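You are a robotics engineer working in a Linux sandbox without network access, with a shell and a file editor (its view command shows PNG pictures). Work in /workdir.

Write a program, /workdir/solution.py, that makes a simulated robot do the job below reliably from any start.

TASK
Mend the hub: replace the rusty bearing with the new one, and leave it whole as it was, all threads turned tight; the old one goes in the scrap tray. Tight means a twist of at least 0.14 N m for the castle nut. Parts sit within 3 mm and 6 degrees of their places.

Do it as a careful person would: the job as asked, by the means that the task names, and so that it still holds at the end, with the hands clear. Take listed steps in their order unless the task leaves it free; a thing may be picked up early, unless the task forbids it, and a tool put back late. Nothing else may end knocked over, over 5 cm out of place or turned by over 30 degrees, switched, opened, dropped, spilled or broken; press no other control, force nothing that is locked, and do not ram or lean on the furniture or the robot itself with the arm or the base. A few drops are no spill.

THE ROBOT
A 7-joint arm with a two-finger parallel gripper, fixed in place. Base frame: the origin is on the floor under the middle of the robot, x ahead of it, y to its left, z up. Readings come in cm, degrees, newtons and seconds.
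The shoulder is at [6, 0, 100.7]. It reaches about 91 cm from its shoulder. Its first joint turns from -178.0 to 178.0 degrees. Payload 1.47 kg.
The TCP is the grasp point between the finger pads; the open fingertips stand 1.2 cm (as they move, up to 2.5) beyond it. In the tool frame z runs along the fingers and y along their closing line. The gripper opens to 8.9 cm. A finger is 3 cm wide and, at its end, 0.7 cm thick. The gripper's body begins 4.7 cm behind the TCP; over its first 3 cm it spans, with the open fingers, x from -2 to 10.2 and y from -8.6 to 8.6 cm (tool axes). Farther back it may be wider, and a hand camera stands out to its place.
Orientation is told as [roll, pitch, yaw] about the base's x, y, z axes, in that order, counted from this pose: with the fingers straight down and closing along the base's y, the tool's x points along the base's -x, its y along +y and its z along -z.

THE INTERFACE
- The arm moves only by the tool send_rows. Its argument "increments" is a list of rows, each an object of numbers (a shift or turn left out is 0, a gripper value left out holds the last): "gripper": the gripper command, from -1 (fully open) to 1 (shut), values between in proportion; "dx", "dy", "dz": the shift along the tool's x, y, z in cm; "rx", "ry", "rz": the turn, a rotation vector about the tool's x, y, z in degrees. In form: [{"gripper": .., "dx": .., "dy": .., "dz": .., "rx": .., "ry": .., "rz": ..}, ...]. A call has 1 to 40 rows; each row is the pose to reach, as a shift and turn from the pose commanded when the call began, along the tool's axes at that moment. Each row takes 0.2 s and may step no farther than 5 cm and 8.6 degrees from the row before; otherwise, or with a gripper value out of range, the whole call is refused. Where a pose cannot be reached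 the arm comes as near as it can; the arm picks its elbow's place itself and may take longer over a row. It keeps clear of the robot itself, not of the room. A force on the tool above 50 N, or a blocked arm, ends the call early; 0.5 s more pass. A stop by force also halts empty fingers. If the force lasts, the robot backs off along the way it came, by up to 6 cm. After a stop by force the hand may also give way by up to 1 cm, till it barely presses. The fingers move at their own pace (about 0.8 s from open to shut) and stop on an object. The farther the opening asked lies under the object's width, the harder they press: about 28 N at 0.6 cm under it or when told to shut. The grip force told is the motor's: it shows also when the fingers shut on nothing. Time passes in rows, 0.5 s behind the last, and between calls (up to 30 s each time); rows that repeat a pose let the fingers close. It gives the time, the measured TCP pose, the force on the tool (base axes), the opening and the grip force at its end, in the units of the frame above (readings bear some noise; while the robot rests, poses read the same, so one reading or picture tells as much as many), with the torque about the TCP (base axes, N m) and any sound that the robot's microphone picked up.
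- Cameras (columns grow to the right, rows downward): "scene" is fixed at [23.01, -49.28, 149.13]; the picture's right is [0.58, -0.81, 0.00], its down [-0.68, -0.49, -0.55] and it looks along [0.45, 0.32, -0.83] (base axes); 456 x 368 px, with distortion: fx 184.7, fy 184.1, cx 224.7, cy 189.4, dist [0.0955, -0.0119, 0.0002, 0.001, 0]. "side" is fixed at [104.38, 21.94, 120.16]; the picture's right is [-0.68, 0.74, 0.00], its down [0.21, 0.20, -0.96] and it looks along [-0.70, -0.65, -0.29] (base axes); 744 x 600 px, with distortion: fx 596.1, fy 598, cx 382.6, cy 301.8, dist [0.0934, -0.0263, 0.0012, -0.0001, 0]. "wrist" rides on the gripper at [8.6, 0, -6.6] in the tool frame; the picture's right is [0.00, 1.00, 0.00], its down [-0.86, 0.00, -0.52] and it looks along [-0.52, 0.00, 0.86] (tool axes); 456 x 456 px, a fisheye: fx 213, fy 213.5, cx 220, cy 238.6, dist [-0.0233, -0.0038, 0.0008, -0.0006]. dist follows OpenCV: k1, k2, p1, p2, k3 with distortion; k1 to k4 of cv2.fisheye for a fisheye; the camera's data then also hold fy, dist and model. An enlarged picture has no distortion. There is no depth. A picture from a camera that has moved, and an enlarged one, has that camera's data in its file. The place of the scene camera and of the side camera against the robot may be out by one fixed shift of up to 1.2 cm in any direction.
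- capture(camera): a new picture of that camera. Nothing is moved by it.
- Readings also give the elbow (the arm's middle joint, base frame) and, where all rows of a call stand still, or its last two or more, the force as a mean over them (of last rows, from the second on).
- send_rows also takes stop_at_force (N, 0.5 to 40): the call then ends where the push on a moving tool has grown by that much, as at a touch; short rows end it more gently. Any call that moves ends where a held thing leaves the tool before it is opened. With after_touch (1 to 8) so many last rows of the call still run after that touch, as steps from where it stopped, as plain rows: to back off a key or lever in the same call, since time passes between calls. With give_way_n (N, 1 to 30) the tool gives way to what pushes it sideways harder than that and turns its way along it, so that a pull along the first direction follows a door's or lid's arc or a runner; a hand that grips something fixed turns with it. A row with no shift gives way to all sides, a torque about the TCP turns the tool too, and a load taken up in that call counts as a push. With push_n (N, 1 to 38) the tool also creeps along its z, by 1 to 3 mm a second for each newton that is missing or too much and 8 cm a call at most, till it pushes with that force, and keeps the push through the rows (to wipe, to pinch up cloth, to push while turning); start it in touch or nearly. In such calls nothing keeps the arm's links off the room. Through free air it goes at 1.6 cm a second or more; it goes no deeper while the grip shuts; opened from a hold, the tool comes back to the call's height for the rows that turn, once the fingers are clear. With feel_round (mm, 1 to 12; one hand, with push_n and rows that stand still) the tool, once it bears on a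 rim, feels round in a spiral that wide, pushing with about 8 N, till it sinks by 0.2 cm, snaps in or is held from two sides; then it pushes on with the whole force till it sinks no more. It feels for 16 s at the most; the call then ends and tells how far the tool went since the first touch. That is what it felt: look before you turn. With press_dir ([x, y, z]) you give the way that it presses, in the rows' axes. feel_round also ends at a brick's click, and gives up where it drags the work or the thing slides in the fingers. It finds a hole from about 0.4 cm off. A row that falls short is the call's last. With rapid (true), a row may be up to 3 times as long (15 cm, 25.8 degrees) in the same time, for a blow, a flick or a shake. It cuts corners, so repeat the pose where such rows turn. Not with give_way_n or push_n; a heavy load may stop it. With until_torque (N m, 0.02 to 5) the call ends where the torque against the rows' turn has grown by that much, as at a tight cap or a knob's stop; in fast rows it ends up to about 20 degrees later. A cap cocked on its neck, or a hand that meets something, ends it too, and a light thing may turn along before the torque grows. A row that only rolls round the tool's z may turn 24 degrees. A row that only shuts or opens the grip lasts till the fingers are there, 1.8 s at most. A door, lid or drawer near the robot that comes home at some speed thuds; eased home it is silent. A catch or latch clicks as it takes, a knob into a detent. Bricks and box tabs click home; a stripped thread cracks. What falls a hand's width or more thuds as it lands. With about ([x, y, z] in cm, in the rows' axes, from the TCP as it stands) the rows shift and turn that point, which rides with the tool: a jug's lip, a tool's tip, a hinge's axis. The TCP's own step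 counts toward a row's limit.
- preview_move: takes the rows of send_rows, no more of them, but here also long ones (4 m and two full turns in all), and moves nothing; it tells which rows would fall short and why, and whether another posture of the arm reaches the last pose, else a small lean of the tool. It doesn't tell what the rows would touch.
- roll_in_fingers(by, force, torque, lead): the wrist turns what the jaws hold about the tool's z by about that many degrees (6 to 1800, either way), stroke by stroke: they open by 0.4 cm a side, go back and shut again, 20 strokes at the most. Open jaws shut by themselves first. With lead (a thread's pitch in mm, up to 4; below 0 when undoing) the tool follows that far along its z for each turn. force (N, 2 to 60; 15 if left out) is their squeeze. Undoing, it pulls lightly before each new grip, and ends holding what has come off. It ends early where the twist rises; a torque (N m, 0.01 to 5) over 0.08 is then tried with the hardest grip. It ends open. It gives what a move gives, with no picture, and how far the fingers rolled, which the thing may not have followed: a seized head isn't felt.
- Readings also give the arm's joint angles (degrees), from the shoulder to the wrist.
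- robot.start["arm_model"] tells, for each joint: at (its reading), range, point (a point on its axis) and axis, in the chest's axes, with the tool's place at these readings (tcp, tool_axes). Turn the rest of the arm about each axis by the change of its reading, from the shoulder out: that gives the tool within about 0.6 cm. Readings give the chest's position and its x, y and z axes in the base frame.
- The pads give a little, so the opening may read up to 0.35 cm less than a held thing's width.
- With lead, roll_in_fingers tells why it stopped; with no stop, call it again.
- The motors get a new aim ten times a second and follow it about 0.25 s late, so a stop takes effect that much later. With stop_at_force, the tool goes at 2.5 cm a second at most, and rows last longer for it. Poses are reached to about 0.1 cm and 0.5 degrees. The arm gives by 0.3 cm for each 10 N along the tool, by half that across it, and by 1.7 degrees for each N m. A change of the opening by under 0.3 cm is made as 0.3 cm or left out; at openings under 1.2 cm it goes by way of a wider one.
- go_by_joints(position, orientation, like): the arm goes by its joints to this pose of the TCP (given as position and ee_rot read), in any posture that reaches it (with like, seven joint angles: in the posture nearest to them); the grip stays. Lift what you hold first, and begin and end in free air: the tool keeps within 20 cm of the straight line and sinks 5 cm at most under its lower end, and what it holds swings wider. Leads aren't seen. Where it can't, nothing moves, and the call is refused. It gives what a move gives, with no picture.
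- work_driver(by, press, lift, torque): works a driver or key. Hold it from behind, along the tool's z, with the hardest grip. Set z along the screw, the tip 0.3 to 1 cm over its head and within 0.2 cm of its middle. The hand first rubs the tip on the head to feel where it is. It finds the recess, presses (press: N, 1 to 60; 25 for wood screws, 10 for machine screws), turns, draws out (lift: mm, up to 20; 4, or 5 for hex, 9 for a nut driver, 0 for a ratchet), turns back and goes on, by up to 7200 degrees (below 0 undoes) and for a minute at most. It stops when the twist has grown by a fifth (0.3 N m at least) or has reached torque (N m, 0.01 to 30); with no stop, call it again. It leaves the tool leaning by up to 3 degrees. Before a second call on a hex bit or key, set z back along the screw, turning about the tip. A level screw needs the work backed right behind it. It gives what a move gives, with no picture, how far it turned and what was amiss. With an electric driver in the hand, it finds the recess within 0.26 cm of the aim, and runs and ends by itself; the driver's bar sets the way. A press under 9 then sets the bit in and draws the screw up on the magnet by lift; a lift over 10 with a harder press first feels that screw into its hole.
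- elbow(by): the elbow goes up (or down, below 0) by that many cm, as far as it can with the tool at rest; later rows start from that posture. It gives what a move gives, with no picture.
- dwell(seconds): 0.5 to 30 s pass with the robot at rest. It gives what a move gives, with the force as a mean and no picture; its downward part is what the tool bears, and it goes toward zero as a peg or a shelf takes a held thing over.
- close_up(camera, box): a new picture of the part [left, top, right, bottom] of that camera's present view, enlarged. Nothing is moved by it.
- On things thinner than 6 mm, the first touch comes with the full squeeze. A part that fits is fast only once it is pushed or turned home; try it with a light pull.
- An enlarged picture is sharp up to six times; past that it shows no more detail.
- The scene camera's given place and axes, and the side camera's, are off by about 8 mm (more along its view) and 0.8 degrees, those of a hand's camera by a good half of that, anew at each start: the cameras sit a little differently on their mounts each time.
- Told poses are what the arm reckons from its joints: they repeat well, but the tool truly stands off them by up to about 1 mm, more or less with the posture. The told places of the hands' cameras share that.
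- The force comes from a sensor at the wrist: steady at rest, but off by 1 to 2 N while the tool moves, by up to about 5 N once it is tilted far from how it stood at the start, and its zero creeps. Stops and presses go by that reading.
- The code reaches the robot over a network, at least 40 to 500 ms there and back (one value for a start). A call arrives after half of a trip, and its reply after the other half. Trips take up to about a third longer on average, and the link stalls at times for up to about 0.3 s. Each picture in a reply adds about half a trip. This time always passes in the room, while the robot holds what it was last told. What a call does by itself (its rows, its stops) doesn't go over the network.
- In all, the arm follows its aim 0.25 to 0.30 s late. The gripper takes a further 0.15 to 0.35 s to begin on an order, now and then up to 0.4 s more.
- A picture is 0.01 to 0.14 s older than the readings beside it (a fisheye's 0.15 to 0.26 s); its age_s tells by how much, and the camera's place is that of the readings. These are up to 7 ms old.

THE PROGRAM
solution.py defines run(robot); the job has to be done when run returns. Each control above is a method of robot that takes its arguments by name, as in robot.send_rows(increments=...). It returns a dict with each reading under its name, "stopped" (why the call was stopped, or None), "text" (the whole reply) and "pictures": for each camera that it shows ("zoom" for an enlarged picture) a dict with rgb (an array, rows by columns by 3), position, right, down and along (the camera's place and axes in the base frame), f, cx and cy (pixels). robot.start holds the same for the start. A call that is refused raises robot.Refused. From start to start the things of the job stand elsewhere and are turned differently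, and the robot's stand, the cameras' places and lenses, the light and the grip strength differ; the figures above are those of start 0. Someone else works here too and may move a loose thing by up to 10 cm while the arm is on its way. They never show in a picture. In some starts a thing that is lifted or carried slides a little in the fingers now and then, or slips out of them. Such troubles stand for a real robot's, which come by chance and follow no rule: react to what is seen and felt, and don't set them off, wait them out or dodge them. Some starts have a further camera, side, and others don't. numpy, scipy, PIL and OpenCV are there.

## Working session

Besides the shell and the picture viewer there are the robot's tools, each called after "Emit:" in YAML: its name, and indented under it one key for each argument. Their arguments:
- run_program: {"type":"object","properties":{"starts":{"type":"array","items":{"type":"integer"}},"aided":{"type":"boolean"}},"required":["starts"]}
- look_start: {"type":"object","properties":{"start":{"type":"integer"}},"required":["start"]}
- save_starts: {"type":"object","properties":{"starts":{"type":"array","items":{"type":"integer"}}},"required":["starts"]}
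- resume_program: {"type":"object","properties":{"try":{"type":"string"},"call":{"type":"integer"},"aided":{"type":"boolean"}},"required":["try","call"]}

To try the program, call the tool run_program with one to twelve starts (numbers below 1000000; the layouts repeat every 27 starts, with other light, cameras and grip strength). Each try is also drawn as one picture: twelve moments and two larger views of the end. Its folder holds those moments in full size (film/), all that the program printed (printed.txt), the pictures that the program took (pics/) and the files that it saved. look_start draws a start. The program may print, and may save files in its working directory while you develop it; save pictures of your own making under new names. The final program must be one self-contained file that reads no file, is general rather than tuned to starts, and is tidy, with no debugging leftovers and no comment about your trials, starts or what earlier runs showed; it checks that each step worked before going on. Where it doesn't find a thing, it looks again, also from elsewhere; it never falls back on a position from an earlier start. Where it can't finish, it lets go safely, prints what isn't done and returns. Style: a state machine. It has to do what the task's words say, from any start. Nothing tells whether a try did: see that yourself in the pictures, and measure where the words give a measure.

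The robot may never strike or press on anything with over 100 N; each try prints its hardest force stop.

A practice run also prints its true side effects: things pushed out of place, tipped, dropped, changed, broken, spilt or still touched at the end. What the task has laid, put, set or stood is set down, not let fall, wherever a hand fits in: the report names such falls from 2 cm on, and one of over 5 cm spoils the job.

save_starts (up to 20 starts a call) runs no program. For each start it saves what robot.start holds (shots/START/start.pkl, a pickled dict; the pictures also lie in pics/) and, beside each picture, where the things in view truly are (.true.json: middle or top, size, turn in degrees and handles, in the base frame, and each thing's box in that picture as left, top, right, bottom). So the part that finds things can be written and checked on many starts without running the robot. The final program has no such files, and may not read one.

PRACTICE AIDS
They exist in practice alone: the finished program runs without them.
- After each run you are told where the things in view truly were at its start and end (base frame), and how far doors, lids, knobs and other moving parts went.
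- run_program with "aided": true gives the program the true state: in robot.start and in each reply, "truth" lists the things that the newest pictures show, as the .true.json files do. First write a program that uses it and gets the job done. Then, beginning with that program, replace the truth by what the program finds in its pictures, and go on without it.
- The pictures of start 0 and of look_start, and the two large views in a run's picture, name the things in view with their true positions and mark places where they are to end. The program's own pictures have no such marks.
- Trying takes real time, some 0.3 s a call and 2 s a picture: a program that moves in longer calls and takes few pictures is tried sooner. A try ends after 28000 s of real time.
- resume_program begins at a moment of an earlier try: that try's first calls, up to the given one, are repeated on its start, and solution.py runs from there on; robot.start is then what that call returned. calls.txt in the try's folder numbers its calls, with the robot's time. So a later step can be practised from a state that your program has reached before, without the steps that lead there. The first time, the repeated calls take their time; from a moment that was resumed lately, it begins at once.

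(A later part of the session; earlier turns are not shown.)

```bash
cd /workdir; cat src/c_vision.py src/d_bench.py
```

```text
# ------------------------------------------------------------------ vision

FISHEYE_REACH = 1.02  # radians off the axis within which the wrist camera is used
EDGE_CONTRAST = 14.0  # Lab difference at which an edge counts half


class View:
    """A picture with its camera model and, for the wrist camera, the hand's pose and opening."""

    def __init__(self, picture, hand=None, mount_error=np.zeros(6)):
        self.rgb = np.asarray(picture['rgb'], np.uint8)
        self.told_eye = np.array(picture['position'], float)
        self.told_axes = unit(np.array([picture[k] for k in ('right', 'down', 'along')], float))
        self.focal = np.array([picture['f'], picture.get('fy', picture['f'])])
        self.middle = np.array([picture['cx'], picture['cy']])
        self.fisheye = picture.get('model') == 'fisheye'
        self.dist = list(picture.get('dist', [0.0] * 4))
        self.hand = hand
        self.edge_maps = {}
        self.remount(mount_error)

    def remount(self, error):
        """Correct the told camera pose by a shift and a turn in the tool's axes."""
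        tool = self.hand[1] if self.hand else np.eye(3)
        self.eye = self.told_eye + tool @ error[:3]
        self.axes = self.told_axes @ turn(tool @ error[3:]).T

    def project(self, points):
        d = (points - self.eye) @ self.axes.T
        r = np.hypot(d[..., 0], d[..., 1]) + 1e-9
        k = self.dist
        if self.fisheye:
            t = np.minimum(np.arctan2(r, d[..., 2]), 1.5)
            q = t * t
            image_r = t * (1 + q * (k[0] + q * (k[1] + q * (k[2] + q * k[3]))))
        else:
            t = np.minimum(r / np.maximum(d[..., 2], 1e-3), 2.5)
            image_r = t * (1 + t * t * (k[0] + t * t * k[1]))
        return self.middle + self.focal * d[..., :2] * (image_r / r)[..., None]

    def shows(self, points):
        """Which points lie in the picture and are not behind the hand."""
        px = self.project(points)
        seen = np.all((px > 2) & (px < np.array(self.rgb.shape[1::-1]) - 3), axis=-1)
        if self.fisheye:
            seen &= unit(points - self.eye) @ self.axes[2] > math.cos(FISHEYE_REACH)
        if self.hand:
            position, axes, width = self.hand
            eye = (self.eye - position) @ axes
            ray = (points - position) @ axes - eye
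            for low, high in hand_boxes(width, margin=0.15)[:-2]:
                a, b = (low - eye) / (ray + 1e-9), (high - eye) / (ray + 1e-9)
                enter, leave = np.minimum(a, b).max(-1), np.maximum(a, b).min(-1)
                seen &= ~((enter < leave) & (enter > 0) & (enter < 1))
        return seen

    def sample(self, image, points):
        """Values of an image of this view at an array (rows, columns, 3) of points."""
        return cv2.remap(image, self.project(points).astype(np.float32), None, cv2.INTER_LINEAR)

    def edge_map(self, blur):
        """Edge strength (0 to 1) times the cosine and sine of twice the edge's direction."""
        if blur not in self.edge_maps:
            smooth = cv2.GaussianBlur(cv2.cvtColor(self.rgb.astype(np.float32) / 255, cv2.COLOR_RGB2Lab), (0, 0), blur)
            gx, gy = (cv2.Sobel(smooth, cv2.CV_32F, *d) * (blur + 1) * 0.3 for d in ((1, 0), (0, 1)))
            xx, xy, yy = (gx * gx).sum(2), (gx * gy).sum(2), (gy * gy).sum(2)
            size = np.sqrt(xx + yy) + 1e-6
            self.edge_maps[blur] = np.dstack([xx - yy, 2 * xy]) / (size * (size + EDGE_CONTRAST))[..., None]
        return self.edge_maps[blur]


class Pose:
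    """Where a part is: the middle of its underside, its axes, and how well pictures bear that out."""

    def __init__(self, origin, axes=np.eye(3), score=0.0):
        self.origin, self.axes, self.score = np.array(origin, float), axes, score

    def point(self, local):
        return self.origin + np.asarray(local, float) @ self.axes.T

    def local(self, points):
        return (points - self.origin) @ self.axes

    def moved(self, twist):
        return Pose(self.origin + twist[:3], turn(twist[3:]) @ self.axes, self.score)

    @property
    def tilt(self):
        return math.degrees(math.acos(np.clip(self.axes[2, 2], -1, 1)))

    @property
    def yaw(self):
        return heading_of(self.axes[:, 0])


def in_sight(view, points, others):
    """Which points the view shows past these other (shape, pose) pairs."""
    seen = view.shows(points)
    for other, where in others:
        seen &= ~other.hides(where.local(points), where.local(view.eye))
    return seen


def visible_edges(view, shape, pose, others=()):
    """Points and directions of the shape's edges that the view can show."""
    points, directions = shape.edges(pose.local(view.eye))
    points, directions = pose.point(points), directions @ pose.axes.T
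    seen = in_sight(view, points, others)
    return points[seen], directions[seen]


def fit(views, shape, pose, freedoms, others=(), rounds=4):
    """Lay the shape's edges on those in the views.

    Each freedom is a twist (shift, turn) that spans the range to be searched. The search narrows
    from round to round while the pictures are looked at more sharply.
    """
    random = np.random.default_rng(0)
    freedoms = np.array(freedoms, float)
    spread = 1.0
    for left in range(rounds - 1, -1, -1):
        terms = []
        for view in views:
            points, directions = visible_edges(view, shape, pose, others)
            if len(points) < 12:
                continue
            px = view.project(points)
            along = unit(view.project(points + 0.01 * directions) - px)
            normal = np.column_stack([along[:, 1] ** 2 - along[:, 0] ** 2, -2 * along[:, 0] * along[:, 1]])
            shifts = np.array([view.project(pose.moved(0.01 * f).point(pose.local(points))) - px for f in freedoms])
            shifts = (100 * shifts).astype(np.float32)
            reach = spread * np.linalg.norm(shifts, axis=2).mean(1).max()
            blur = int(np.clip(2 ** round(math.log2(max(reach / 10, 1))), 1, 4)) if left else 1
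            terms.append((view.edge_map(blur), px.astype(np.float32), shifts, normal.astype(np.float32)))
        if not terms:
            return Pose(pose.origin, pose.axes)
        best, size = np.zeros(len(freedoms)), spread
        for count in (900, 200, 120, 120):
            steps = best + size * random.uniform(-1, 1, (count, len(freedoms)))
            steps[0] = best
            scores = sum(np.einsum('snk,nk->s', cv2.remap(edges, px + np.tensordot(
                steps.astype(np.float32), shifts, 1), None, cv2.INTER_LINEAR), normal)
                for edges, px, shifts, normal in terms)
            best, size = steps[np.argmax(scores)], size * 0.4
        pose = pose.moved(best @ freedoms)
        pose.score = float(scores.max() / sum(len(term[1]) for term in terms))
        spread *= 0.3
    return pose


def best_of(poses):
    return max(poses, key=lambda pose: pose.score)


def fit_turned(views, shape, pose, freedoms, period, others=()):
    """The same for a shape that may stand turned about its axis, and looks alike after each period."""
    if not period:
        return fit(views, shape, pose, freedoms, others)
    axis = pose.axes[:, 2]
    starts = [pose.moved(np.r_[0, 0, 0, angle * axis]) for angle in np.arange(-period / 2, period / 2, 10)]
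    return best_of(fit(views, shape, start, freedoms + spins(5 * axis), others) for start in starts)


def slides(*shifts):
    return [np.r_[s, 0, 0, 0] for s in shifts]


def spins(*turns):
    return [np.r_[0, 0, 0, t] for t in turns]


def level(reach):
    return slides([reach, 0, 0], [0, reach, 0])


def across(view, point, reach, depth):
    """Freedoms across the line of sight and along it."""
    ray = unit(point - view.eye)
    side = unit(np.cross(ray, view.axes[0]))
    return slides(reach * side, reach * np.cross(ray, side), depth * ray)


def silhouette(view, shape, pose):
    """A row of points behind the shape that it covers in this view."""
    middle = pose.point(shape.height / 2 * UP)
    side, down, back = (f[:3] for f in across(view, middle, 1.3 * shape.radius, shape.radius + shape.height))
    steps = np.linspace(-1, 1, 21)
    points = (middle + back + steps[:, None, None] * side + steps[:, None] * down).reshape(-1, 3)
    return points[shape.hides(pose.local(points), pose.local(view.eye))][None]


def seen_tcp(view):
    """Where a wide view puts the TCP, in the tool's axes, by the outline of the fully open fingers."""
    frame, view = Pose(*view.hand[:2]), copy.copy(view)
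    view.hand = None
    pose = fit([view], OPEN_FINGERS, frame, slides(*1.8 * frame.axes.T) + spins(*0.7 * frame.axes.T), rounds=5)
    return frame.local(pose.origin)


def mount_error(views, sightings, tcp):
    """The wrist camera's mounting error and the place of one fixed point seen in several views.

    The sightings and the TCP are as the camera sees them when taken as told. Also gives the greatest miss in cm.
    """
    def effect(tool, ray):
        return np.hstack([tool, np.cross(tool.T, ray).T * math.pi / 180])

    rows = [np.eye(6, 9) / 0.45, effect(np.eye(3), tcp - CAMERA_PLACE) @ np.eye(6, 9) / 0.025]
    misses = [np.zeros(6), -tcp / 0.025]
    for view, seen in zip(views, sightings):
        ray = seen - view.eye
        weight = (np.eye(3) - 0.75 * np.outer(unit(ray), unit(ray))) / 0.04
        rows.append(weight @ np.hstack([effect(view.hand[1], ray), -np.eye(3)]))
        misses.append(-weight @ seen)
    rows, misses = np.vstack(rows), np.concatenate(misses)
    solution = np.linalg.lstsq(rows, misses, rcond=None)[0]
    return solution[:6], solution[6:], 0.04 * float(np.abs(rows @ solution - misses)[6:].max())


def grid(middle, half, cell):
    steps = np.arange(-half, half + cell / 2, cell)
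    return np.stack(np.broadcast_arrays(middle[0] + steps[:, None], middle[1] + steps, middle[2]), axis=-1)


def disc(radius, cell):
    steps = np.arange(-int(radius / cell), int(radius / cell) + 1) * cell
    return (np.hypot(steps[:, None], steps) <= radius + 1e-6).astype(np.uint8)


def colour_mask(view, colour, bench_rgb):
    """Pixels of a named colour, judged against the bench's so that the light does not matter."""
    ratio = np.log((cv2.GaussianBlur(view.rgb.astype(np.float32), (0, 0), 1) + 2) / (bench_rgb + 2))
    light = ratio[..., 1].astype(np.float32)
    red, blue = ratio[..., 0] - light, ratio[..., 2] - light
    masks = {'green': (red < -0.22) & (blue < 0.2) & (light > -2.2),
             'red': (red > 0.7) & (blue > -0.15),
             'rust': (red > 0.35) & (blue < -0.3) & (light < -0.65),
             'blue': (red < -0.2) & (blue > 0.35),
             'black': (light < -0.75) & (np.abs(red) < 0.25) & (blue > -0.15),
             'brass': (blue < -0.28) & (red > -0.1) & (red < 0.45)}
    if colour in masks:
        return masks[colour].astype(np.float32)
    slope = np.hypot(cv2.Sobel(light, cv2.CV_32F, 1, 0), cv2.Sobel(light, cv2.CV_32F, 0, 1)) / 8
    thing = (np.hypot(red, blue) > 0.1) | (light < -0.8) | (light > 0.35) | (slope > 0.06)
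    bare = 1 - cv2.morphologyEx(thing.astype(np.uint8), cv2.MORPH_CLOSE, np.ones((5, 5), np.uint8))
    _, labels, stats, _ = cv2.connectedComponentsWithStats(bare, connectivity=4)
    thing = (bare == 0) | (stats[labels, cv2.CC_STAT_AREA] < 500)
    if colour == 'steel':
        thing &= ~masks['green'] & (blue - red > -0.15)
    return thing.astype(np.float32)


def colour_share(views, colour, bench_rgb, points, others=()):
    """For each point, the share of the views that show it in this colour."""
    seen = [in_sight(view, points.reshape(-1, 3), others).reshape(points.shape[:-1]) for view in views]
    hits = sum(s * view.sample(colour_mask(view, colour, bench_rgb), points) for s, view in zip(seen, views))
    return np.float32(hits / np.maximum(sum(seen), 1))


def patches(share, points, radius, least):
    """Places where the share is high over a disc of this radius and low around it, with their strength."""
    cell = points[1, 0, 0] - points[0, 0, 0]
    inner, outer = disc(radius, cell), disc(radius + 2.0, cell)
    inside, around = (cv2.filter2D(share, -1, k.astype(np.float32)) for k in (inner, outer))
    strength = inside / inner.sum() - (around - inside) / (outer.sum() - inner.sum())
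    strength = cv2.GaussianBlur(strength, (0, 0), 1)
    peaks = np.argwhere((strength == cv2.dilate(strength, outer)) & (strength > least))
    return sorted(((points[i, j], float(strength[i, j])) for i, j in peaks), key=lambda peak: -peak[1])


# ------------------------------------------------------------------- parts

LEAST_TILT, MOST_TILT = -12.0, 58.0     # of the hand near the bench
PINCH_TILT = 6.0                        # the pads' corners get a better hold of a washer than their ends


@dataclasses.dataclass(eq=False)
class Part:
    """A loose part, how it is gripped and what is known of it."""

    name: str
    shape: Shape
    colour: str
    seat: float             # height of its underside over the bench when it is mounted
    width: float            # opening of the fingers that hold it
    grip_height: float      # height of the fingertips over its underside; below 0 they feel for what it lies on
    least_score: float      # a fit below this is something else
    period: float = 0.0     # it looks the same after this turn; 0 for a round part
    phase: float = 0.0      # heading, from its yaw, that suits the fingers
    lies: tuple = (0, 25, 50, 68, 83, 90, 97, 114, 135, 158, 180)   # tilts about which it may come to rest
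    spares: tuple = (1.6, 0.8)      # how much wider than it the fingers may open
    makeshift: tuple = (0, 25, 45)  # tilts of the hand that will do to move it elsewhere
    touch: float = 3.0      # force that tells that it has been set down
    faces: tuple = (1,)     # which ways up it may be laid down
    pose: Pose = None
    last_seen: np.ndarray = None

    @property
    def thin(self):
        return self.grip_height < 0

    def middle(self, pose):
        return pose.point(self.shape.height / 2 * UP)

    def lowest(self, pose):
        return float(pose.point(self.shape.hull)[:, 2].min())

    def highest(self, pose):
        return float(pose.point(self.shape.hull)[:, 2].max())

    def not_below(self, pose, z):
        return pose.moved(np.r_[max(z - self.lowest(pose), 0) * UP, 0, 0, 0])

    def resting(self, tilt, place, heading=0.0, spin=0.0):
        """Its pose when it lies on a place, spun about its axis and with its top tilted toward the heading."""
        pose = Pose(np.zeros(3), turn(heading * UP) @ turn([0, tilt, 0]) @ turn(spin * UP))
        return Pose(place - at_height(self.middle(pose), self.lowest(pose)), pose.axes)

    def upright(self, pose):
        return pose.tilt < 45

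    def levelness(self, axes):
        return max(face * axes[2, 2] for face in self.faces)

    def on_side(self, pose):
        return not self.upright(pose) and pose.tilt < 135

    def span(self, pose, heading):
        """How wide it stands between the open fingers."""
        return float(np.ptp(pose.point(self.shape.hull) @ toward(heading + 90))) if self.on_side(pose) else self.width

    def grip_width(self, pose, heading):
        """How wide it is once the pads have squared it up, by its faces or by its rim."""
        return self.shape.height if abs(toward(heading + 90) @ pose.axes[:, 2]) > 0.7 else self.width

    def grip_pose(self, pose, heading, tilt):
        """Where the hand takes it: by the pads' corner if the hand is or will be slanted."""
        axes, middle = attitude(heading, tilt), self.middle(pose)
        s, c = axes[2, 0], -axes[2, 2]
        offset = -min(1.05, 0.6 * self.shape.radius) if tilt > 0 or not self.upright(pose) else 0.0
        if self.thin:
            offset = -1.2 * np.sign(tilt)
        tips = middle[2] - self.shape.height / 2 + (self.grip_height if self.upright(pose) else 0.2)
        if self.on_side(pose):
            tips = self.lowest(pose) + 0.2
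        depth = fingertip(self.grip_width(pose, heading)) + (tips - middle[2] + offset * s + 1.5 * abs(s)) / c
        return middle - axes @ [offset, 0, depth], axes

    def ways(self, ahead, tilt):
        """Headings and tilts of the hand at which it can be taken, each with what speaks against it."""
        pose = self.pose
        if self.on_side(pose):
            crowns = [heading_of(face * pose.axes[:, 2]) for face in self.faces]
            return ([way for crown in crowns for way in ((crown, LEAST_TILT, 0), (crown + 180, MOST_TILT - 4, 0.8))]
                    + [(crowns[0] + a, t, 2) for a in range(0, 360, 90) for t in self.makeshift])
        headings = (pose.yaw + self.phase if self.period else ahead) + np.arange(0, 360, self.period or 15)
        wanted = tilt if self.levelness(pose.axes) > 0 else LEAST_TILT
        askew = 4 * np.abs([toward(h + 90) @ pose.axes[:, 2] for h in headings])
        return [(h, t, a + 2 * (t != wanted)) for h, a in zip(headings, askew) for t in {wanted, *self.makeshift}]


class Hub(Part):
    """It is taken by its nose, also when it leans on something; once fallen over, it has to be tipped back."""

    def upright(self, pose):
        return pose.tilt < 70

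    def ways(self, ahead, tilt):
        ways = super().ways(ahead, tilt) if self.upright(self.pose) else []
        return [(h, t, drawback + 12 * (1 + attitude(h, t)[:, 2] @ self.pose.axes[:, 2])) for h, t, drawback in ways]

    def flange_grips(self, rim):
        """Poses of the hand that take the flange by its faces, between the studs and toward this side of its rim."""
        pose, axis = self.pose, self.pose.axes[:, 2]
        spokes = [pose.axes @ toward(a) for a in range(0, 360, 90)]
        tips = [pose.point((FLANGE_FOOT + FLANGE_TOP) / 2 * UP) + 4.1 * spoke for spoke in spokes if spoke @ rim > 0.6]
        backs = [turn(lean * axis) @ rim for lean in (0, 30, -30)]
        return [(tip + fingertip(0) * back, np.column_stack([np.cross(back, y), y, -back]))
                for back in backs for tip in tips for y in (axis, -axis)]


# ------------------------------------------------------------- bench model

class Bench:
    """How high things stand around the spindle, seen from above."""

    CELL = 0.5
    MARGINS = (0.0, 0.5, 1.0, 1.5)

    def __init__(self, foot):
        self.z = foot[2]
        self.foot = foot
        self.points = grid(foot, 44, self.CELL)
        self.clutter = np.zeros(self.points.shape[:2], np.float32)
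        self.tray = None

    def cells(self, points):
        index = np.round((points[..., :2] - self.points[0, 0, :2]) / self.CELL).astype(int)
        index = np.clip(index, 0, len(self.clutter) - 1)
        return index[..., 0], index[..., 1]

    def distances(self, middle):
        return np.linalg.norm(self.points[..., :2] - middle[:2], axis=-1)

    def carve(self, views, bench_rgb):
        """A place is free from that height on where some view shows bare bench through it."""
        masks = [colour_mask(view, 'thing', bench_rgb) for view in views]
        filled = np.ones(self.clutter.shape, bool)
        self.clutter[:] = 0
        for height in (0.3, *range(1, 10), *range(10, 30, 2)):
            points = self.points[filled][None] + height * UP
            free = sum(view.shows(points) & (view.sample(mask, points) < 0.5) for view, mask in zip(views, masks))
            filled[filled] = free[0] == 0
            self.clutter[filled] = height + 0.7
            if not filled.any():
                break
        self.clutter = cv2.morphologyEx(self.clutter, cv2.MORPH_CLOSE, disc(1.0, self.CELL))
        self.clutter[(self.distances(self.foot) <= PLATE_REACH) & (self.clutter > 0)] = PLATE_HEIGHT
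        self.clutter[self.distances(self.foot) <= BLOCK_REACH] = BLOCK_HEIGHT

    def seen_bare(self, place):
        """Whether the bench goes on around a place: beyond its edge, nothing shows bare bench."""
        return np.mean(self.clutter[self.distances(place) < 4] < 8) > 0.9

    def in_tray(self, points, margin=0.0):
        return np.all(np.abs(self.tray.local(points)[..., :2]) <= TRAY_SIZE / 2 + margin, axis=-1)

    def pinches_tray(self, position, axes, opening):
        """Whether fingers that close here would take the tray's wall between them."""
        sweep = (-1.4, 0, 1.4), np.linspace(-0.5, 0.5, 9) * opening, fingertip(opening) - np.arange(3)
        points = position + np.array(list(itertools.product(*sweep))) @ axes.T
        inside = self.in_tray(points[points[:, 2] < self.z + TRAY_RIM], -0.15)
        return inside.any() and not inside.all()

    def clearance(self, taken):
        """How far each place lies from those that are taken."""
        return cv2.distanceTransform((~taken).astype(np.uint8), cv2.DIST_L2, 5) * self.CELL

    def forget(self, where):
        """Take something that is known by its shape out of the clutter."""
        self.clutter[where & (self.distances(self.foot) > PLATE_REACH - 0.5)] = 0

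    def heights(self, placed):
        """The clutter with the tray and these (shape, pose) pairs standing on it."""
        heights = self.clutter.copy()
        if self.tray:
            heights[self.in_tray(self.points, 0.1)] = TRAY_RIM
            heights[self.in_tray(self.points, -0.5)] = TRAY_FLOOR
        for shape, pose in placed:
            for middle, radius in shape.discs:
                top = pose.point(middle)[2] - self.z + radius * math.sin(math.radians(pose.tilt))
                covered = self.distances(pose.point(middle)) <= radius + 0.1
                heights[covered] = np.maximum(heights[covered], top)
        return heights

    def grown(self, placed):
        """The heights, widened by each of the margins."""
        heights = self.heights(placed)
        return [cv2.dilate(heights, disc(margin, self.CELL)) for margin in self.MARGINS]

    def underside(self, position, axes, opening):
        """How low the hand hangs over each place."""
        points = position + hand_points(round(opening, 1)) @ axes.T
        lowest = np.full(self.clutter.shape, 99, np.float32)
        np.minimum.at(lowest, self.cells(points), points[:, 2] - self.z)
        return lowest

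    def room(self, grown, position, axes, opening):
        """The widest margin that the hand keeps from everything; below 0, the more so the more it is in the way."""
        lowest = self.underside(position, axes, opening)
        overlaps = [np.maximum(heights - lowest, 0)[heights > 0].sum() for heights in grown]
        kept = [margin for margin, overlap in zip(self.MARGINS, overlaps) if overlap == 0]
        return max(kept, default=-1 - math.log1p(overlaps[0]))
```

```bash
cd /workdir; cat src/e_arm.py src/f_site.py
```

```text
# --------------------------------------------------------------------- arm

USUAL_POSTURES = ([-25, 0, 100, 0, 60, 0], [-25, 0, 130, 0, 60, 0], [0, 0, 100, 0, 60, 0])  # joints 2 to 7
NEAREST, FARTHEST = 33.0, 67.0  # distances from the shoulder between which the hand works freely
HAND_LENGTH = 24.0              # from the wrist to the TCP


class Trouble(Exception):
    """A step did not work."""


class OutOfReach(Trouble):
    """The arm fell short of a pose."""


class Missed(Trouble):
    """The fingers did not get hold of a part."""


class Slipped(Trouble):
    """The held part has left the fingers."""


class Arm:
    """Moves in the base frame, and pictures from the wrist."""

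    def __init__(self, robot):
        self.robot = robot
        self.shoulder = np.add(robot.start['chest position'], robot.start['arm_model']['point'][1])
        self.opening = FULL_OPENING
        self.held_width = None
        self.mount_error = np.zeros(6)
        self.note(robot.start, resync=True)
        self.first_view = self.wide_view()

    def note(self, reply, resync=False):
        """Take in a reply; with resync, later moves count from where the tool is."""
        self.reply, self.settled = reply, False
        self.hand = (np.array(reply['position']), axes_of(reply['ee_rot']), reply['grip_width'])
        if resync:
            self.position, self.axes = self.hand[:2]

    @property
    def frame(self):
        return Pose(*self.hand[:2])

    @property
    def joints(self):
        return self.reply['joint angles']

    def way_to(self, position, axes):
        """Shift and turn in the tool's axes; a roll goes the way that the last joint allows."""
        spin = Rotation.from_matrix(self.axes.T @ axes).as_rotvec(degrees=True)
        angle = np.linalg.norm(spin)
        if abs(spin[2]) > max(0.95 * angle, 90) and abs(self.joints[6] + spin[2]) > 180:
            spin *= 1 - 360 / angle
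        return self.axes.T @ (position - self.position), spin

    def row(self, shift, spin):
        values = [1 - 2 * self.opening / FULL_OPENING, *shift, *spin]
        return dict(zip(('gripper', 'dx', 'dy', 'dz', 'rx', 'ry', 'rz'), map(float, values)))

    def can_reach(self, poses):
        rows = [self.row(*self.way_to(*pose)) for pose in poses]
        try:
            return 'fall short' not in self.robot.preview_move(increments=rows)['text']
        except self.robot.Refused:
            return False

    def send(self, steps, guard=None):
        """Send a row for each (shift, spin). With a guard, a push of that force ends them: tells if one did."""
        rows = [self.row(*step) for step in steps]
        reply = self.robot.send_rows(increments=rows, **({'stop_at_force': guard} if guard else {}))
        short = 'out of reach' in reply['text']
        self.position, self.axes = self.position + self.axes @ steps[-1][0], self.axes @ turn(steps[-1][1])
        self.note(reply, resync=short or bool(reply['stopped']))
        if self.held_width and ('left the tool' in reply['text'] or self.hand[2] < self.held_width - 0.55):
            raise Slipped('the part slipped out of the fingers')
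        if short:
            raise OutOfReach('a pose is out of reach')
        if reply['stopped'] and not (guard and 'as much as was asked' in reply['text']):
            raise Trouble(f'the arm was stopped: {reply["stopped"]}')
        return bool(reply['stopped'])

    def move(self, position=None, axes=None, step=4.5, guard=None, rest=1):
        """Go straight to a pose; tells if the guard ended the move."""
        position = self.position if position is None else position
        axes = self.axes if axes is None else axes
        shift, spin = self.way_to(position, axes)
        count = max(np.linalg.norm(shift) / step, np.linalg.norm(spin) / 8, 0.1)
        count = math.ceil(count if guard else count * math.pi / 2)
        if count + rest > 40:
            half_way = (self.position + position) / 2, self.axes @ turn(spin / 2)
            return self.move(*half_way, step, guard, 0) or self.move(position, axes, step, guard, rest)
        shares = np.arange(1, count + 1) / count
        if not guard:
            shares = (1 - np.cos(shares * math.pi)) / 2
        return self.send([(share * shift, share * spin) for share in [*shares, *[1.0] * rest]], guard)

    def follow(self, poses):
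        """Pass through poses that lie close together, a row for each."""
        for first in range(0, len(poses), 30):
            self.send([self.way_to(*pose) for pose in poses[first:first + 30]])

    def trim(self):
        """Take out what the last move missed its aim by."""
        position, axes = self.position, self.axes
        for _ in range(3):
            if np.linalg.norm(self.hand[0] - position) < 0.05:
                break
            self.note(self.reply, resync=True)
            self.move(position, axes, rest=3)

    def sink(self, z, guard, slow=1.0):
        """Go straight down to a height, the last stretch slowly; tells if a touch ended it."""
        if self.position[2] > z + slow and self.move(at_height(self.position, z + slow), step=0.5, guard=guard + 1):
            return True
        return slow > 0 and self.move(at_height(self.position, z), step=0.15, guard=guard)

    def set_opening(self, opening):
        self.opening = float(np.clip(opening, 0, FULL_OPENING))
        self.move(rest=2)

    def pose_at(self, joints):
        """The tool's pose at these joint angles."""
        model = self.robot.start['arm_model']
        link = Pose(self.robot.start['chest position'])
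        for angle, at, point, axis in zip(joints, model['at'], model['point'], model['axis']):
            swing = turn((angle - at) * unit(np.array(axis)))
            link = Pose(link.point(point - swing @ point), link.axes @ swing)
        return link.point(model['tcp']), link.axes @ np.transpose(model['tool_axes'])

    def swing(self, position, axes, like=None):
        """Go by the joints; tells if the robot found a way."""
        posture = {} if like is None else {'like': like.tolist()}
        try:
            reply = self.robot.go_by_joints(position=position.tolist(), orientation=ee_rot_of(axes), **posture)
        except self.robot.Refused:
            return False
        self.note(reply, resync=True)
        return True

    def go_by_joints(self, position, axes):
        """Go to a pose in free air, with the elbow up and the wrist unwound; by stages if the arm is wound up."""
        postures = [np.array([heading_of(position - self.shoulder), *posture]) for posture in USUAL_POSTURES]
        for stages_left in (4, 3, 2, 1):
            if any(self.swing(position, axes, posture) for posture in postures):
                return
            self.note(self.robot.elbow(by=30), resync=True)
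            stage = self.joints + (postures[0] - self.joints) / stages_left
            self.swing(*self.pose_at(stage), stage)
        if not any(self.swing(position, axes, posture) for posture in (*postures, None)):
            raise OutOfReach('the arm finds no way to its goal')

    def roll(self, calls=5, **how):
        """Turn what lies between the fingers until the robot gives a reason to stop; returns its words."""
        for _ in range(calls):
            self.note(self.robot.roll_in_fingers(**how), resync=True)
            if 'stopped:' in self.reply['text']:
                return self.reply['text'].split('stopped:')[1].strip()
        return 'it turns on and on'

    def settle(self):
        """Let the arm come to rest: a picture is a little older than the readings beside it."""
        if not self.settled:
            self.note(self.robot.dwell(seconds=0.6))
            self.settled = True

    def wide_view(self):
        self.settle()
        return View(self.robot.capture(camera='wrist')['pictures']['wrist'], self.hand, self.mount_error)

    def close_view(self, point, half):
        """An enlarged picture of what lies within half of the point."""
        self.settle()
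        first = self.first_view
        point = Pose(*first.hand[:2]).point(self.frame.local(point))
        side, down, _ = (freedom[:3] for freedom in across(first, point, half, 0))
        corners = first.project(point + np.array([side, -side, down, -down]))
        size = np.array(first.rgb.shape[1::-1])
        reach = np.clip(np.ptp(corners, axis=0).max() / 2, size[0] / 12, size[0] / 3.5)
        middle = np.clip(corners.mean(0), reach, size - reach)
        box = [int(v) for v in (*(middle - reach), *(middle + reach))]
        return View(self.robot.close_up(camera='wrist', box=box)['pictures']['zoom'], self.hand, self.mount_error)


# ----------------------------------------------------------------- looking

USUAL_BENCH_HEIGHT = 74.0
HUB_SEAT = 3.4
TRAVEL_HEIGHT = 18.0
LOOK_HEIGHT = 34.0
ON_AXIS = 1.0           # things this near to one another share an axis

# Poses about the hub: (turn, tilt, back, aside, height).
CALIBRATION_POSES = ((0, 20, 25, 0, 34), (0, 50, 22, 0, 26), (65, 20, 12, -13, 27), (0, 30, 10, 0, 22),
                     (0, 0, 8.6, 0, 24), (-65, 20, 12, 13, 27))
SURVEY_POSES = ((-50, 20, 18, 20, 28), (0, 10, 25, 0, 30), (50, 20, 18, -20, 28), (0, 20, 8, 0, 30))
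FURTHER_POSES = ((-30, 0, 6, 24, 24), (0, 0, 30, 16, 24), (0, 0, 30, -16, 24), (30, 0, 6, -24, 24))


class Site:
    """What the robot knows of the bench, and the looking that keeps it up to date."""

    def __init__(self, arm):
        self.arm = arm
        self.cap = Part('dust cap', CAP, 'steel', 9.3, 5.48, 1.1, 0.28)
        self.nut = Part('castle nut', NUT, 'black', 11.45, 2.4, 0.3, 0.14, period=60, phase=30)
        self.lock_washer = Part('toothed washer', LOCK_WASHER, 'blue', 11.2, 3.1, -0.3, 0.25, period=30,
                                lies=(0, 25), spares=(0.7,), makeshift=(-PINCH_TILT, 20))
        self.washer = Part('spindle washer', WASHER, 'brass', 10.9, 3.84, -0.2, 0.25,
                           lies=(0, 25), spares=(0.7,), makeshift=(-PINCH_TILT, 20))
        self.outer_bearing = Part('outer bearing', OUTER_BEARING, 'steel', 9.2, 3.9, 0.9, 0.3, touch=6.0)
        self.hub = Hub('hub', HUB, 'green', HUB_SEAT, 5.47, 3.0, 0.22, period=90,
                       lies=(0, 20, 40, 70, 110, 131, 155, 180), makeshift=(0, 25, 52), touch=7.0)
        self.old_bearing = Part('rusty bearing', BEARING, 'rust', 3.4, 4.45, 0.15, 0.2, faces=(1, -1))
        self.new_bearing = Part('new bearing', BEARING, 'steel', 3.4, 4.45, 0.15, 0.33, touch=6.0)
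        self.parts = [self.cap, self.nut, self.lock_washer, self.washer, self.outer_bearing, self.hub,
                      self.old_bearing, self.new_bearing]
        self.bench = None
        self.bench_rgb = None
        self.heading = None
        self.views = []
        self.first_views = []   # of the bench before anything was moved
        self.axis_sightings = collections.defaultdict(list)     # by the tilt of the hand

    # -- what is known

    def on_spindle(self, part):
        return part.pose is not None and part.pose.tilt < 45 and apart(part.pose.origin, self.bench.foot) < ON_AXIS

    def above_seat(self, part):
        return part.pose.origin[2] - self.bench.z - part.seat

    def seated(self, part):
        return self.on_spindle(part) and -0.5 < self.above_seat(part) < 0.35

    def seat_pose(self, part, yaw=0.0):
        return Pose(self.bench.foot + part.seat * UP, turn(yaw * UP))

    def placed(self, but=None):
        """Shapes and poses of what is known; a part is left out with all that shares its axis."""
        placed = [(SPINDLE, Pose(self.bench.foot))] + [(p.shape, p.pose) for p in self.parts if p.pose and p is not but]
        if self.hub.pose:
            placed.append((RIDERS, self.hub.pose))
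        return [item for item in placed if not (but and but.pose and apart(item[1].origin, but.pose.origin) < ON_AXIS)]

    # -- getting about

    def travel(self, position, axes):
        """Go up to where nothing is in the way, across, and down again with care."""
        arm, safe = self.arm, self.bench.z + TRAVEL_HEIGHT
        if apart(arm.position, position) > 1.0 or np.linalg.norm(arm.way_to(position, axes)[1]) > 10:
            if arm.position[2] < safe - 0.1:
                arm.move(at_height(arm.position, safe), step=2.5)
            arm.move(at_height(position, max(position[2], safe)), axes)
        else:
            arm.move(at_height(position, max(position[2], arm.position[2])), axes)
        if arm.position[2] > position[2] + 0.1 and arm.sink(position[2], guard=6, slow=0):
            raise Trouble('something is in the way')

    def pose_about(self, point, turned, tilt, back, aside, height):
        position = point - back * toward(self.heading) + aside * toward(self.heading + 90)
        return at_height(position, self.bench.z + height), attitude(self.heading + turned, tilt)

    def tour(self, poses):
        """Go to each of these poses about the hub that the arm can reach."""
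        for about in poses:
            pose = self.pose_about(self.bench.foot, *about)
            if apart(pose[0], self.arm.shoulder) > NEAREST and self.arm.can_reach([pose]):
                self.travel(*pose)
                yield pose

    def go_home(self):
        """Stand back from the hub with the elbow up and the wrist unwound."""
        arm, home = self.arm, self.pose_about(self.bench.foot, *CALIBRATION_POSES[0])
        self.travel(at_height(arm.position, max(arm.position[2], self.bench.z + TRAVEL_HEIGHT)), arm.axes)
        with contextlib.suppress(OutOfReach):
            self.travel(home[0], arm.axes)
        arm.go_by_joints(*home)

    def straighten_arm(self):
        """Go home if the arm is wound up or stretched out."""
        _, _, upper_twist, elbow, lower_twist, _, _ = self.arm.joints
        if max(abs(upper_twist), abs(lower_twist)) > 45 or elbow < 33:
            self.go_home()

    # -- the hub, the camera and the bench

    def hub_guesses(self):
        """Green patches in the pictures at hand, then in pictures from all round."""
        arm = self.arm
        views = [View(p) for name, p in arm.robot.start['pictures'].items() if name != 'wrist'] + [arm.first_view]
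        yield from self.green_patches(views)
        for heading in (0, -45, -90, -135, 45, 90, 135):
            arm.go_by_joints(at_height(arm.shoulder + 38 * toward(heading), USUAL_BENCH_HEIGHT + 38),
                             attitude(heading, 35))
            yield from self.green_patches([arm.wide_view()])

    def green_patches(self, views):
        points = grid(at_height(self.arm.shoulder, USUAL_BENCH_HEIGHT + HUB_SEAT + FLANGE_TOP), 80, 1.0)
        share = sum(colour_share([v], 'green', np.median(v.rgb[v.rgb.max(2) > 25], 0), points) for v in views)
        found = patches(share / len(views), points, HUB.radius, 0.12)
        return [point for point, _ in found if 30 < apart(point, self.arm.shoulder) < 76][:2]

    def find_hub(self):
        arm = self.arm
        for guess in self.hub_guesses():
            azimuth = heading_of(guess - arm.shoulder)
            arm.go_by_joints(at_height(guess - 22 * toward(azimuth), USUAL_BENCH_HEIGHT + LOOK_HEIGHT),
                             attitude(azimuth, 35))
            for flange in self.green_patches([arm.wide_view()]):
                view = arm.close_view(flange, 11)
                pose = self.fit_capped_hub([view], Pose(flange - FLANGE_TOP * UP), across(view, flange, 2.0, 3.0))
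                pose = fit_turned([view], HUB, pose, level(0.1), self.hub.period, [(CAP, self.cap_on(pose))])
                if pose.score > self.hub.least_score:
                    return self.set_hub(pose)
        raise Trouble('the hub was not found')

    def cap_on(self, hub_pose):
        return Pose(hub_pose.origin + (self.cap.seat - HUB_SEAT) * UP)

    def fit_capped_hub(self, views, pose, freedoms):
        for _ in range(2):
            pose = fit(views, HUB, pose, freedoms, [(CAP, self.cap_on(pose))])
            freedoms = 0.4 * np.array(freedoms)
        return pose

    def set_hub(self, pose):
        azimuth = heading_of(pose.origin - self.arm.shoulder)
        self.heading = azimuth + wrap(pose.yaw - azimuth, 90)
        self.bench = Bench(pose.origin - HUB_SEAT * UP)
        self.hub.pose = self.seat_pose(self.hub, self.heading)
        self.cap.pose = self.seat_pose(self.cap)
        for part in self.parts:
            part.last_seen = self.bench.foot

    def calibrate(self):
        """Learn how the wrist camera sits on its mount, from the fingers and from views of the flange all round."""
        arm, hub = self.arm, self.hub.pose
        flange = hub.point(FLANGE_TOP * UP)
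        arm.mount_error = np.zeros(6)
        close, sightings, self.views = [], [], []
        for _ in self.tour(CALIBRATION_POSES):
            view = arm.close_view(flange, 9)
            pose = self.fit_capped_hub([view], hub, across(view, flange, 1.5, 1.2) + spins(3 * UP))
            if pose.score > self.hub.least_score:
                close.append(view)
                sightings.append(pose.point(FLANGE_TOP * UP))
            self.views.append(arm.wide_view())
        if len(close) < 5:
            raise Trouble('too few views show the hub')
        error, flange, miss = mount_error(close, sightings, np.median([seen_tcp(v) for v in self.views], axis=0))
        if miss > 0.6:
            raise Trouble('the views of the hub do not agree')
        arm.mount_error = error
        for view in close + self.views:
            view.remount(error)
        pose = self.fit_capped_hub(close, Pose(flange - FLANGE_TOP * UP, hub.axes), spins(3 * UP))
        self.set_hub(pose)

    def survey(self, poses=SURVEY_POSES, keep=False):
        """Look over the bench and map what stands on it."""
        bench = self.bench
        self.straighten_arm()
        self.views = self.views if keep else []
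        self.views += [self.arm.wide_view() for _ in self.tour(poses)]
        if not self.views:
            raise Trouble('the bench cannot be looked over')
        near = grid(bench.foot - 10 * toward(self.heading), 20, 2.0)
        self.bench_rgb = np.median(np.vstack([v.sample(v.rgb, near)[v.shows(near)] for v in self.views]), 0)
        bench.carve(self.views, self.bench_rgb)
        self.see_tray(self.views)
        for part in self.parts:
            if part.pose:
                self.note(part, part.pose)

    def see_tray(self, views):
        """Find the red tray in these views; tells if they show it whole."""
        bench = self.bench
        share = colour_share(views, 'red', self.bench_rgb, bench.points + 0.8 * TRAY_RIM * UP)
        red = cv2.morphologyEx((share > 0.6).astype(np.uint8), cv2.MORPH_OPEN, disc(0.5, bench.CELL))
        count, labels = cv2.connectedComponents(red)
        for label in range(1, count):
            middle, size, angle = cv2.minAreaRect(bench.points[labels == label][:, :2].astype(np.float32))
            if np.all(np.abs(sorted(size, reverse=True) - TRAY_SIZE) < 2.2):
                bench.tray = Pose([*middle, bench.z], turn((angle + 90 * (size[0] < size[1])) * UP))
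                bench.forget(bench.in_tray(bench.points, 1.5))
                return True
        return False

    def see_tray_again(self):
        """Make sure of the tray's place."""
        for pose in itertools.islice(self.viewpoints(self.bench.tray.origin - 4 * toward(self.heading)), 2):
            self.travel(*pose)
            if self.see_tray([self.arm.wide_view()]):
                return
        self.survey()
        if not self.see_tray(self.views):
            raise Trouble('the scrap tray was not found')

    def see_tip(self):
        """The spindle's pose by its tip, as seen from where the hand is."""
        foot = self.bench.foot
        view = self.arm.close_view(foot + SPINDLE.height * UP, 2.5)
        return best_of(fit([view], SPINDLE, Pose(foot), level(reach)) for reach in (0.2, 0.6))

    def see_axis(self, tilt=0.0):
        """Measure the spindle's axis from above, with the hand as it will work there."""
        bench = self.bench
        back = max((attitude(0, tilt) @ CAMERA_PLACE)[0], 6.5)
        self.straighten_arm()
        self.travel(*self.pose_about(bench.foot, 0, tilt, back, 0, TRAVEL_HEIGHT))
        pose = self.see_tip()
        if pose.score < 0.2:
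            raise Trouble('the spindle cannot be made out')
        self.axis_sightings[tilt].append(pose.origin)
        bench.foot = np.median(self.axis_sightings[tilt], axis=0)

    # -- the parts

    def note(self, part, pose):
        part.pose, part.last_seen = pose, pose.origin
        self.bench.forget(self.bench.distances(part.middle(pose)) <= part.shape.radius + 1.5)

    def recognise(self, part, pose, views):
        """Take a fitted pose for the part's if the edges and the colour bear it out; tells if they do."""
        part.pose = None
        twin = any(p.pose and p.shape is part.shape and apart(p.pose.origin, pose.origin) < 1 for p in self.parts)
        if twin or pose.score < part.least_score:
            return False
        mirroring = part.colour == 'steel' and pose.score > 1.5 * part.least_score
        shares = [colour_share([v], part.colour, self.bench_rgb, silhouette(v, part.shape, pose)).mean() for v in views]
        if mirroring or min(shares) > 0.25:
            self.note(part, pose)
        return part.pose is not None

    def look(self, part, guess, reach=0.8):
        """Look at the place where the part should be; tells if it is there."""
        view = self.arm.close_view(part.middle(guess), part.shape.radius + reach + 1)
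        part.pose, period = guess, part.period
        if not self.on_spindle(part):
            freedoms, others = level(reach), self.placed(but=part)
            if 12 < guess.tilt < 168:
                freedoms, period = freedoms + spins(8 * UP), 0
        elif part in (self.cap, self.hub):
            freedoms, others = level(0.2) + slides(reach * UP), []
        else:   # the tip, seen from the same pose, is the better measure of the axis
            in_view = part.shape is not BEARING
            spindle = fit([view], SPINDLE, Pose(self.bench.foot), level(0.35)) if in_view else self.see_tip()
            guess = Pose(at_height(spindle.origin, guess.origin[2]), guess.axes)
            reach *= min(1.0, apart(view.eye, guess.origin) / 6)    # straight from above, height does not show
            freedoms, others = slides(0.15 * view.hand[1][:, 1], reach * UP), [(SPINDLE, spindle)]
        return self.recognise(part, fit_turned([view], part.shape, guess, freedoms, period, others), [view])

    def viewpoints(self, point):
        """Free poses from which a place is seen, each from another side and none with the arm stretched out."""
        grown, shoulder = self.bench.grown(self.placed()), self.arm.shoulder
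        for turned, tilt, back in ((0, 0, -2), (80, 0, -2), (-80, 0, -2), (0, 35, 14), (60, 35, 14), (-60, 35, 14),
                                   (0, 55, 25), (0, -10, -6)):
            heading = self.heading + turned
            position, axes = point - back * toward(heading), attitude(heading, tilt)
            wrist = FLAT * (position - HAND_LENGTH * axes[:, 2] - shoulder)
            stretch = max(np.linalg.norm(wrist) - FARTHEST - 2, 0)
            pose = at_height(position - stretch * unit(wrist), self.bench.z + TRAVEL_HEIGHT), axes
            if (stretch < 5 and apart(pose[0], shoulder) > NEAREST and self.bench.room(grown, *pose, FULL_OPENING) >= 1
                    and self.arm.can_reach([pose])):
                yield pose

    def look_from_above(self, part, guess):
        """Go and look at the place where the part should be, from a second side too if need be."""
        for pose in itertools.islice(self.viewpoints(part.middle(guess)), 2):
            self.travel(*pose)
            if self.look(part, guess):
                return True
        return False

    def examine(self, part, place):
        """Look at a place from two sides; tells if the part lies there, whichever way."""
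        views = []
        for pose in itertools.islice(self.viewpoints(place), 2):
            self.travel(*pose)
            views.append(self.arm.close_view(place + part.shape.height / 2 * UP, part.shape.radius + 3))
        if not views:
            return False
        others, rough = self.placed(), []
        for tilt in part.lies:
            step = 20 if 45 < tilt < 135 else 45
            headings = range(0, 360, step) if tilt % 180 else range(0, int(part.period) or 1, 15)
            freedoms = level(1.5) + slides(0.5 * UP) + spins(8 * UP)
            spun = {0, part.period / 2} if tilt % 180 else {0}
            poses = (part.resting(tilt, place, heading, spin) for heading in headings for spin in spun)
            rough.append(best_of(fit(views, part.shape, pose, freedoms, others) for pose in poses))
        for reach, rise in ((0.5, 0.5), (0.2, 0.2), (0.15, 0.02)):
            freedoms = level(reach) + slides(rise * UP) + spins(*(25 * reach * np.eye(3)))
            rough = [fit(views, part.shape, part.not_below(pose, self.bench.z), freedoms, others) for pose in rough]
        return self.recognise(part, best_of(rough), views)

    def ground(self):
        """The places on which a dropped part may lie."""
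        bench = self.bench
        points = bench.points + np.minimum(bench.heights([]), TRAY_FLOOR)[..., None] * UP
        if self.hub.pose:
            points[bench.distances(self.hub.pose.origin) < HUB.radius, 2] = self.hub.pose.origin[2] + FLANGE_TOP
        return points

    def likely_places(self, part, colour):
        """Where the survey shows a new patch of the part's size in this colour, the most likely first."""
        bench, points = self.bench, self.ground()
        others = [(HUB, self.hub.pose), (RIDERS, self.hub.pose)] if self.hub.pose else []
        now, before = (colour_share(views, colour, self.bench_rgb, points + part.shape.height / 2 * UP, others)
                       for views in (self.views, self.first_views))
        known = [p for p in self.parts if p.pose and p is not self.hub]
        places = [(point, strength - apart(point, part.last_seen) / 150) for point, strength in
                  patches(now * (1 - 0.7 * before), points, part.shape.radius, 0.15)
                  if apart(point, bench.foot) > 2 and bench.clutter[bench.cells(point)] < 8 + 2 * part.shape.radius
                  and all(apart(point, p.pose.origin) > p.shape.radius for p in known)]
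        return [point for point, _ in sorted(places, key=lambda place: -place[1])]

    def search(self, part):
        """Find a part wherever it lies: on the spindle, on the hub, in the tray or on the bench."""
        part.pose = None
        if apart(part.last_seen, self.bench.foot) < 4:
            if self.look_from_above(part, self.seat_pose(part).moved(np.r_[0.3 * UP, 0, 0, 0])):
                return
        elif self.examine(part, self.ground()[self.bench.cells(part.last_seen)]):
            return
        self.survey()
        self.comb(part)

    def comb(self, part):
        """Examine the places that the survey suggests; failing those, survey further out."""
        tried = []
        for further, colour in ((False, part.colour), (True, part.colour), (False, 'thing')):
            if further:
                self.survey(FURTHER_POSES, keep=True)
            fresh = [p for p in self.likely_places(part, colour) if all(apart(p, t) > 1.5 for t in tried)]
            for place in fresh[:4]:
                tried.append(place)
                if self.examine(part, place):
                    return
        raise Trouble(f'the {part.name} was not found')
```

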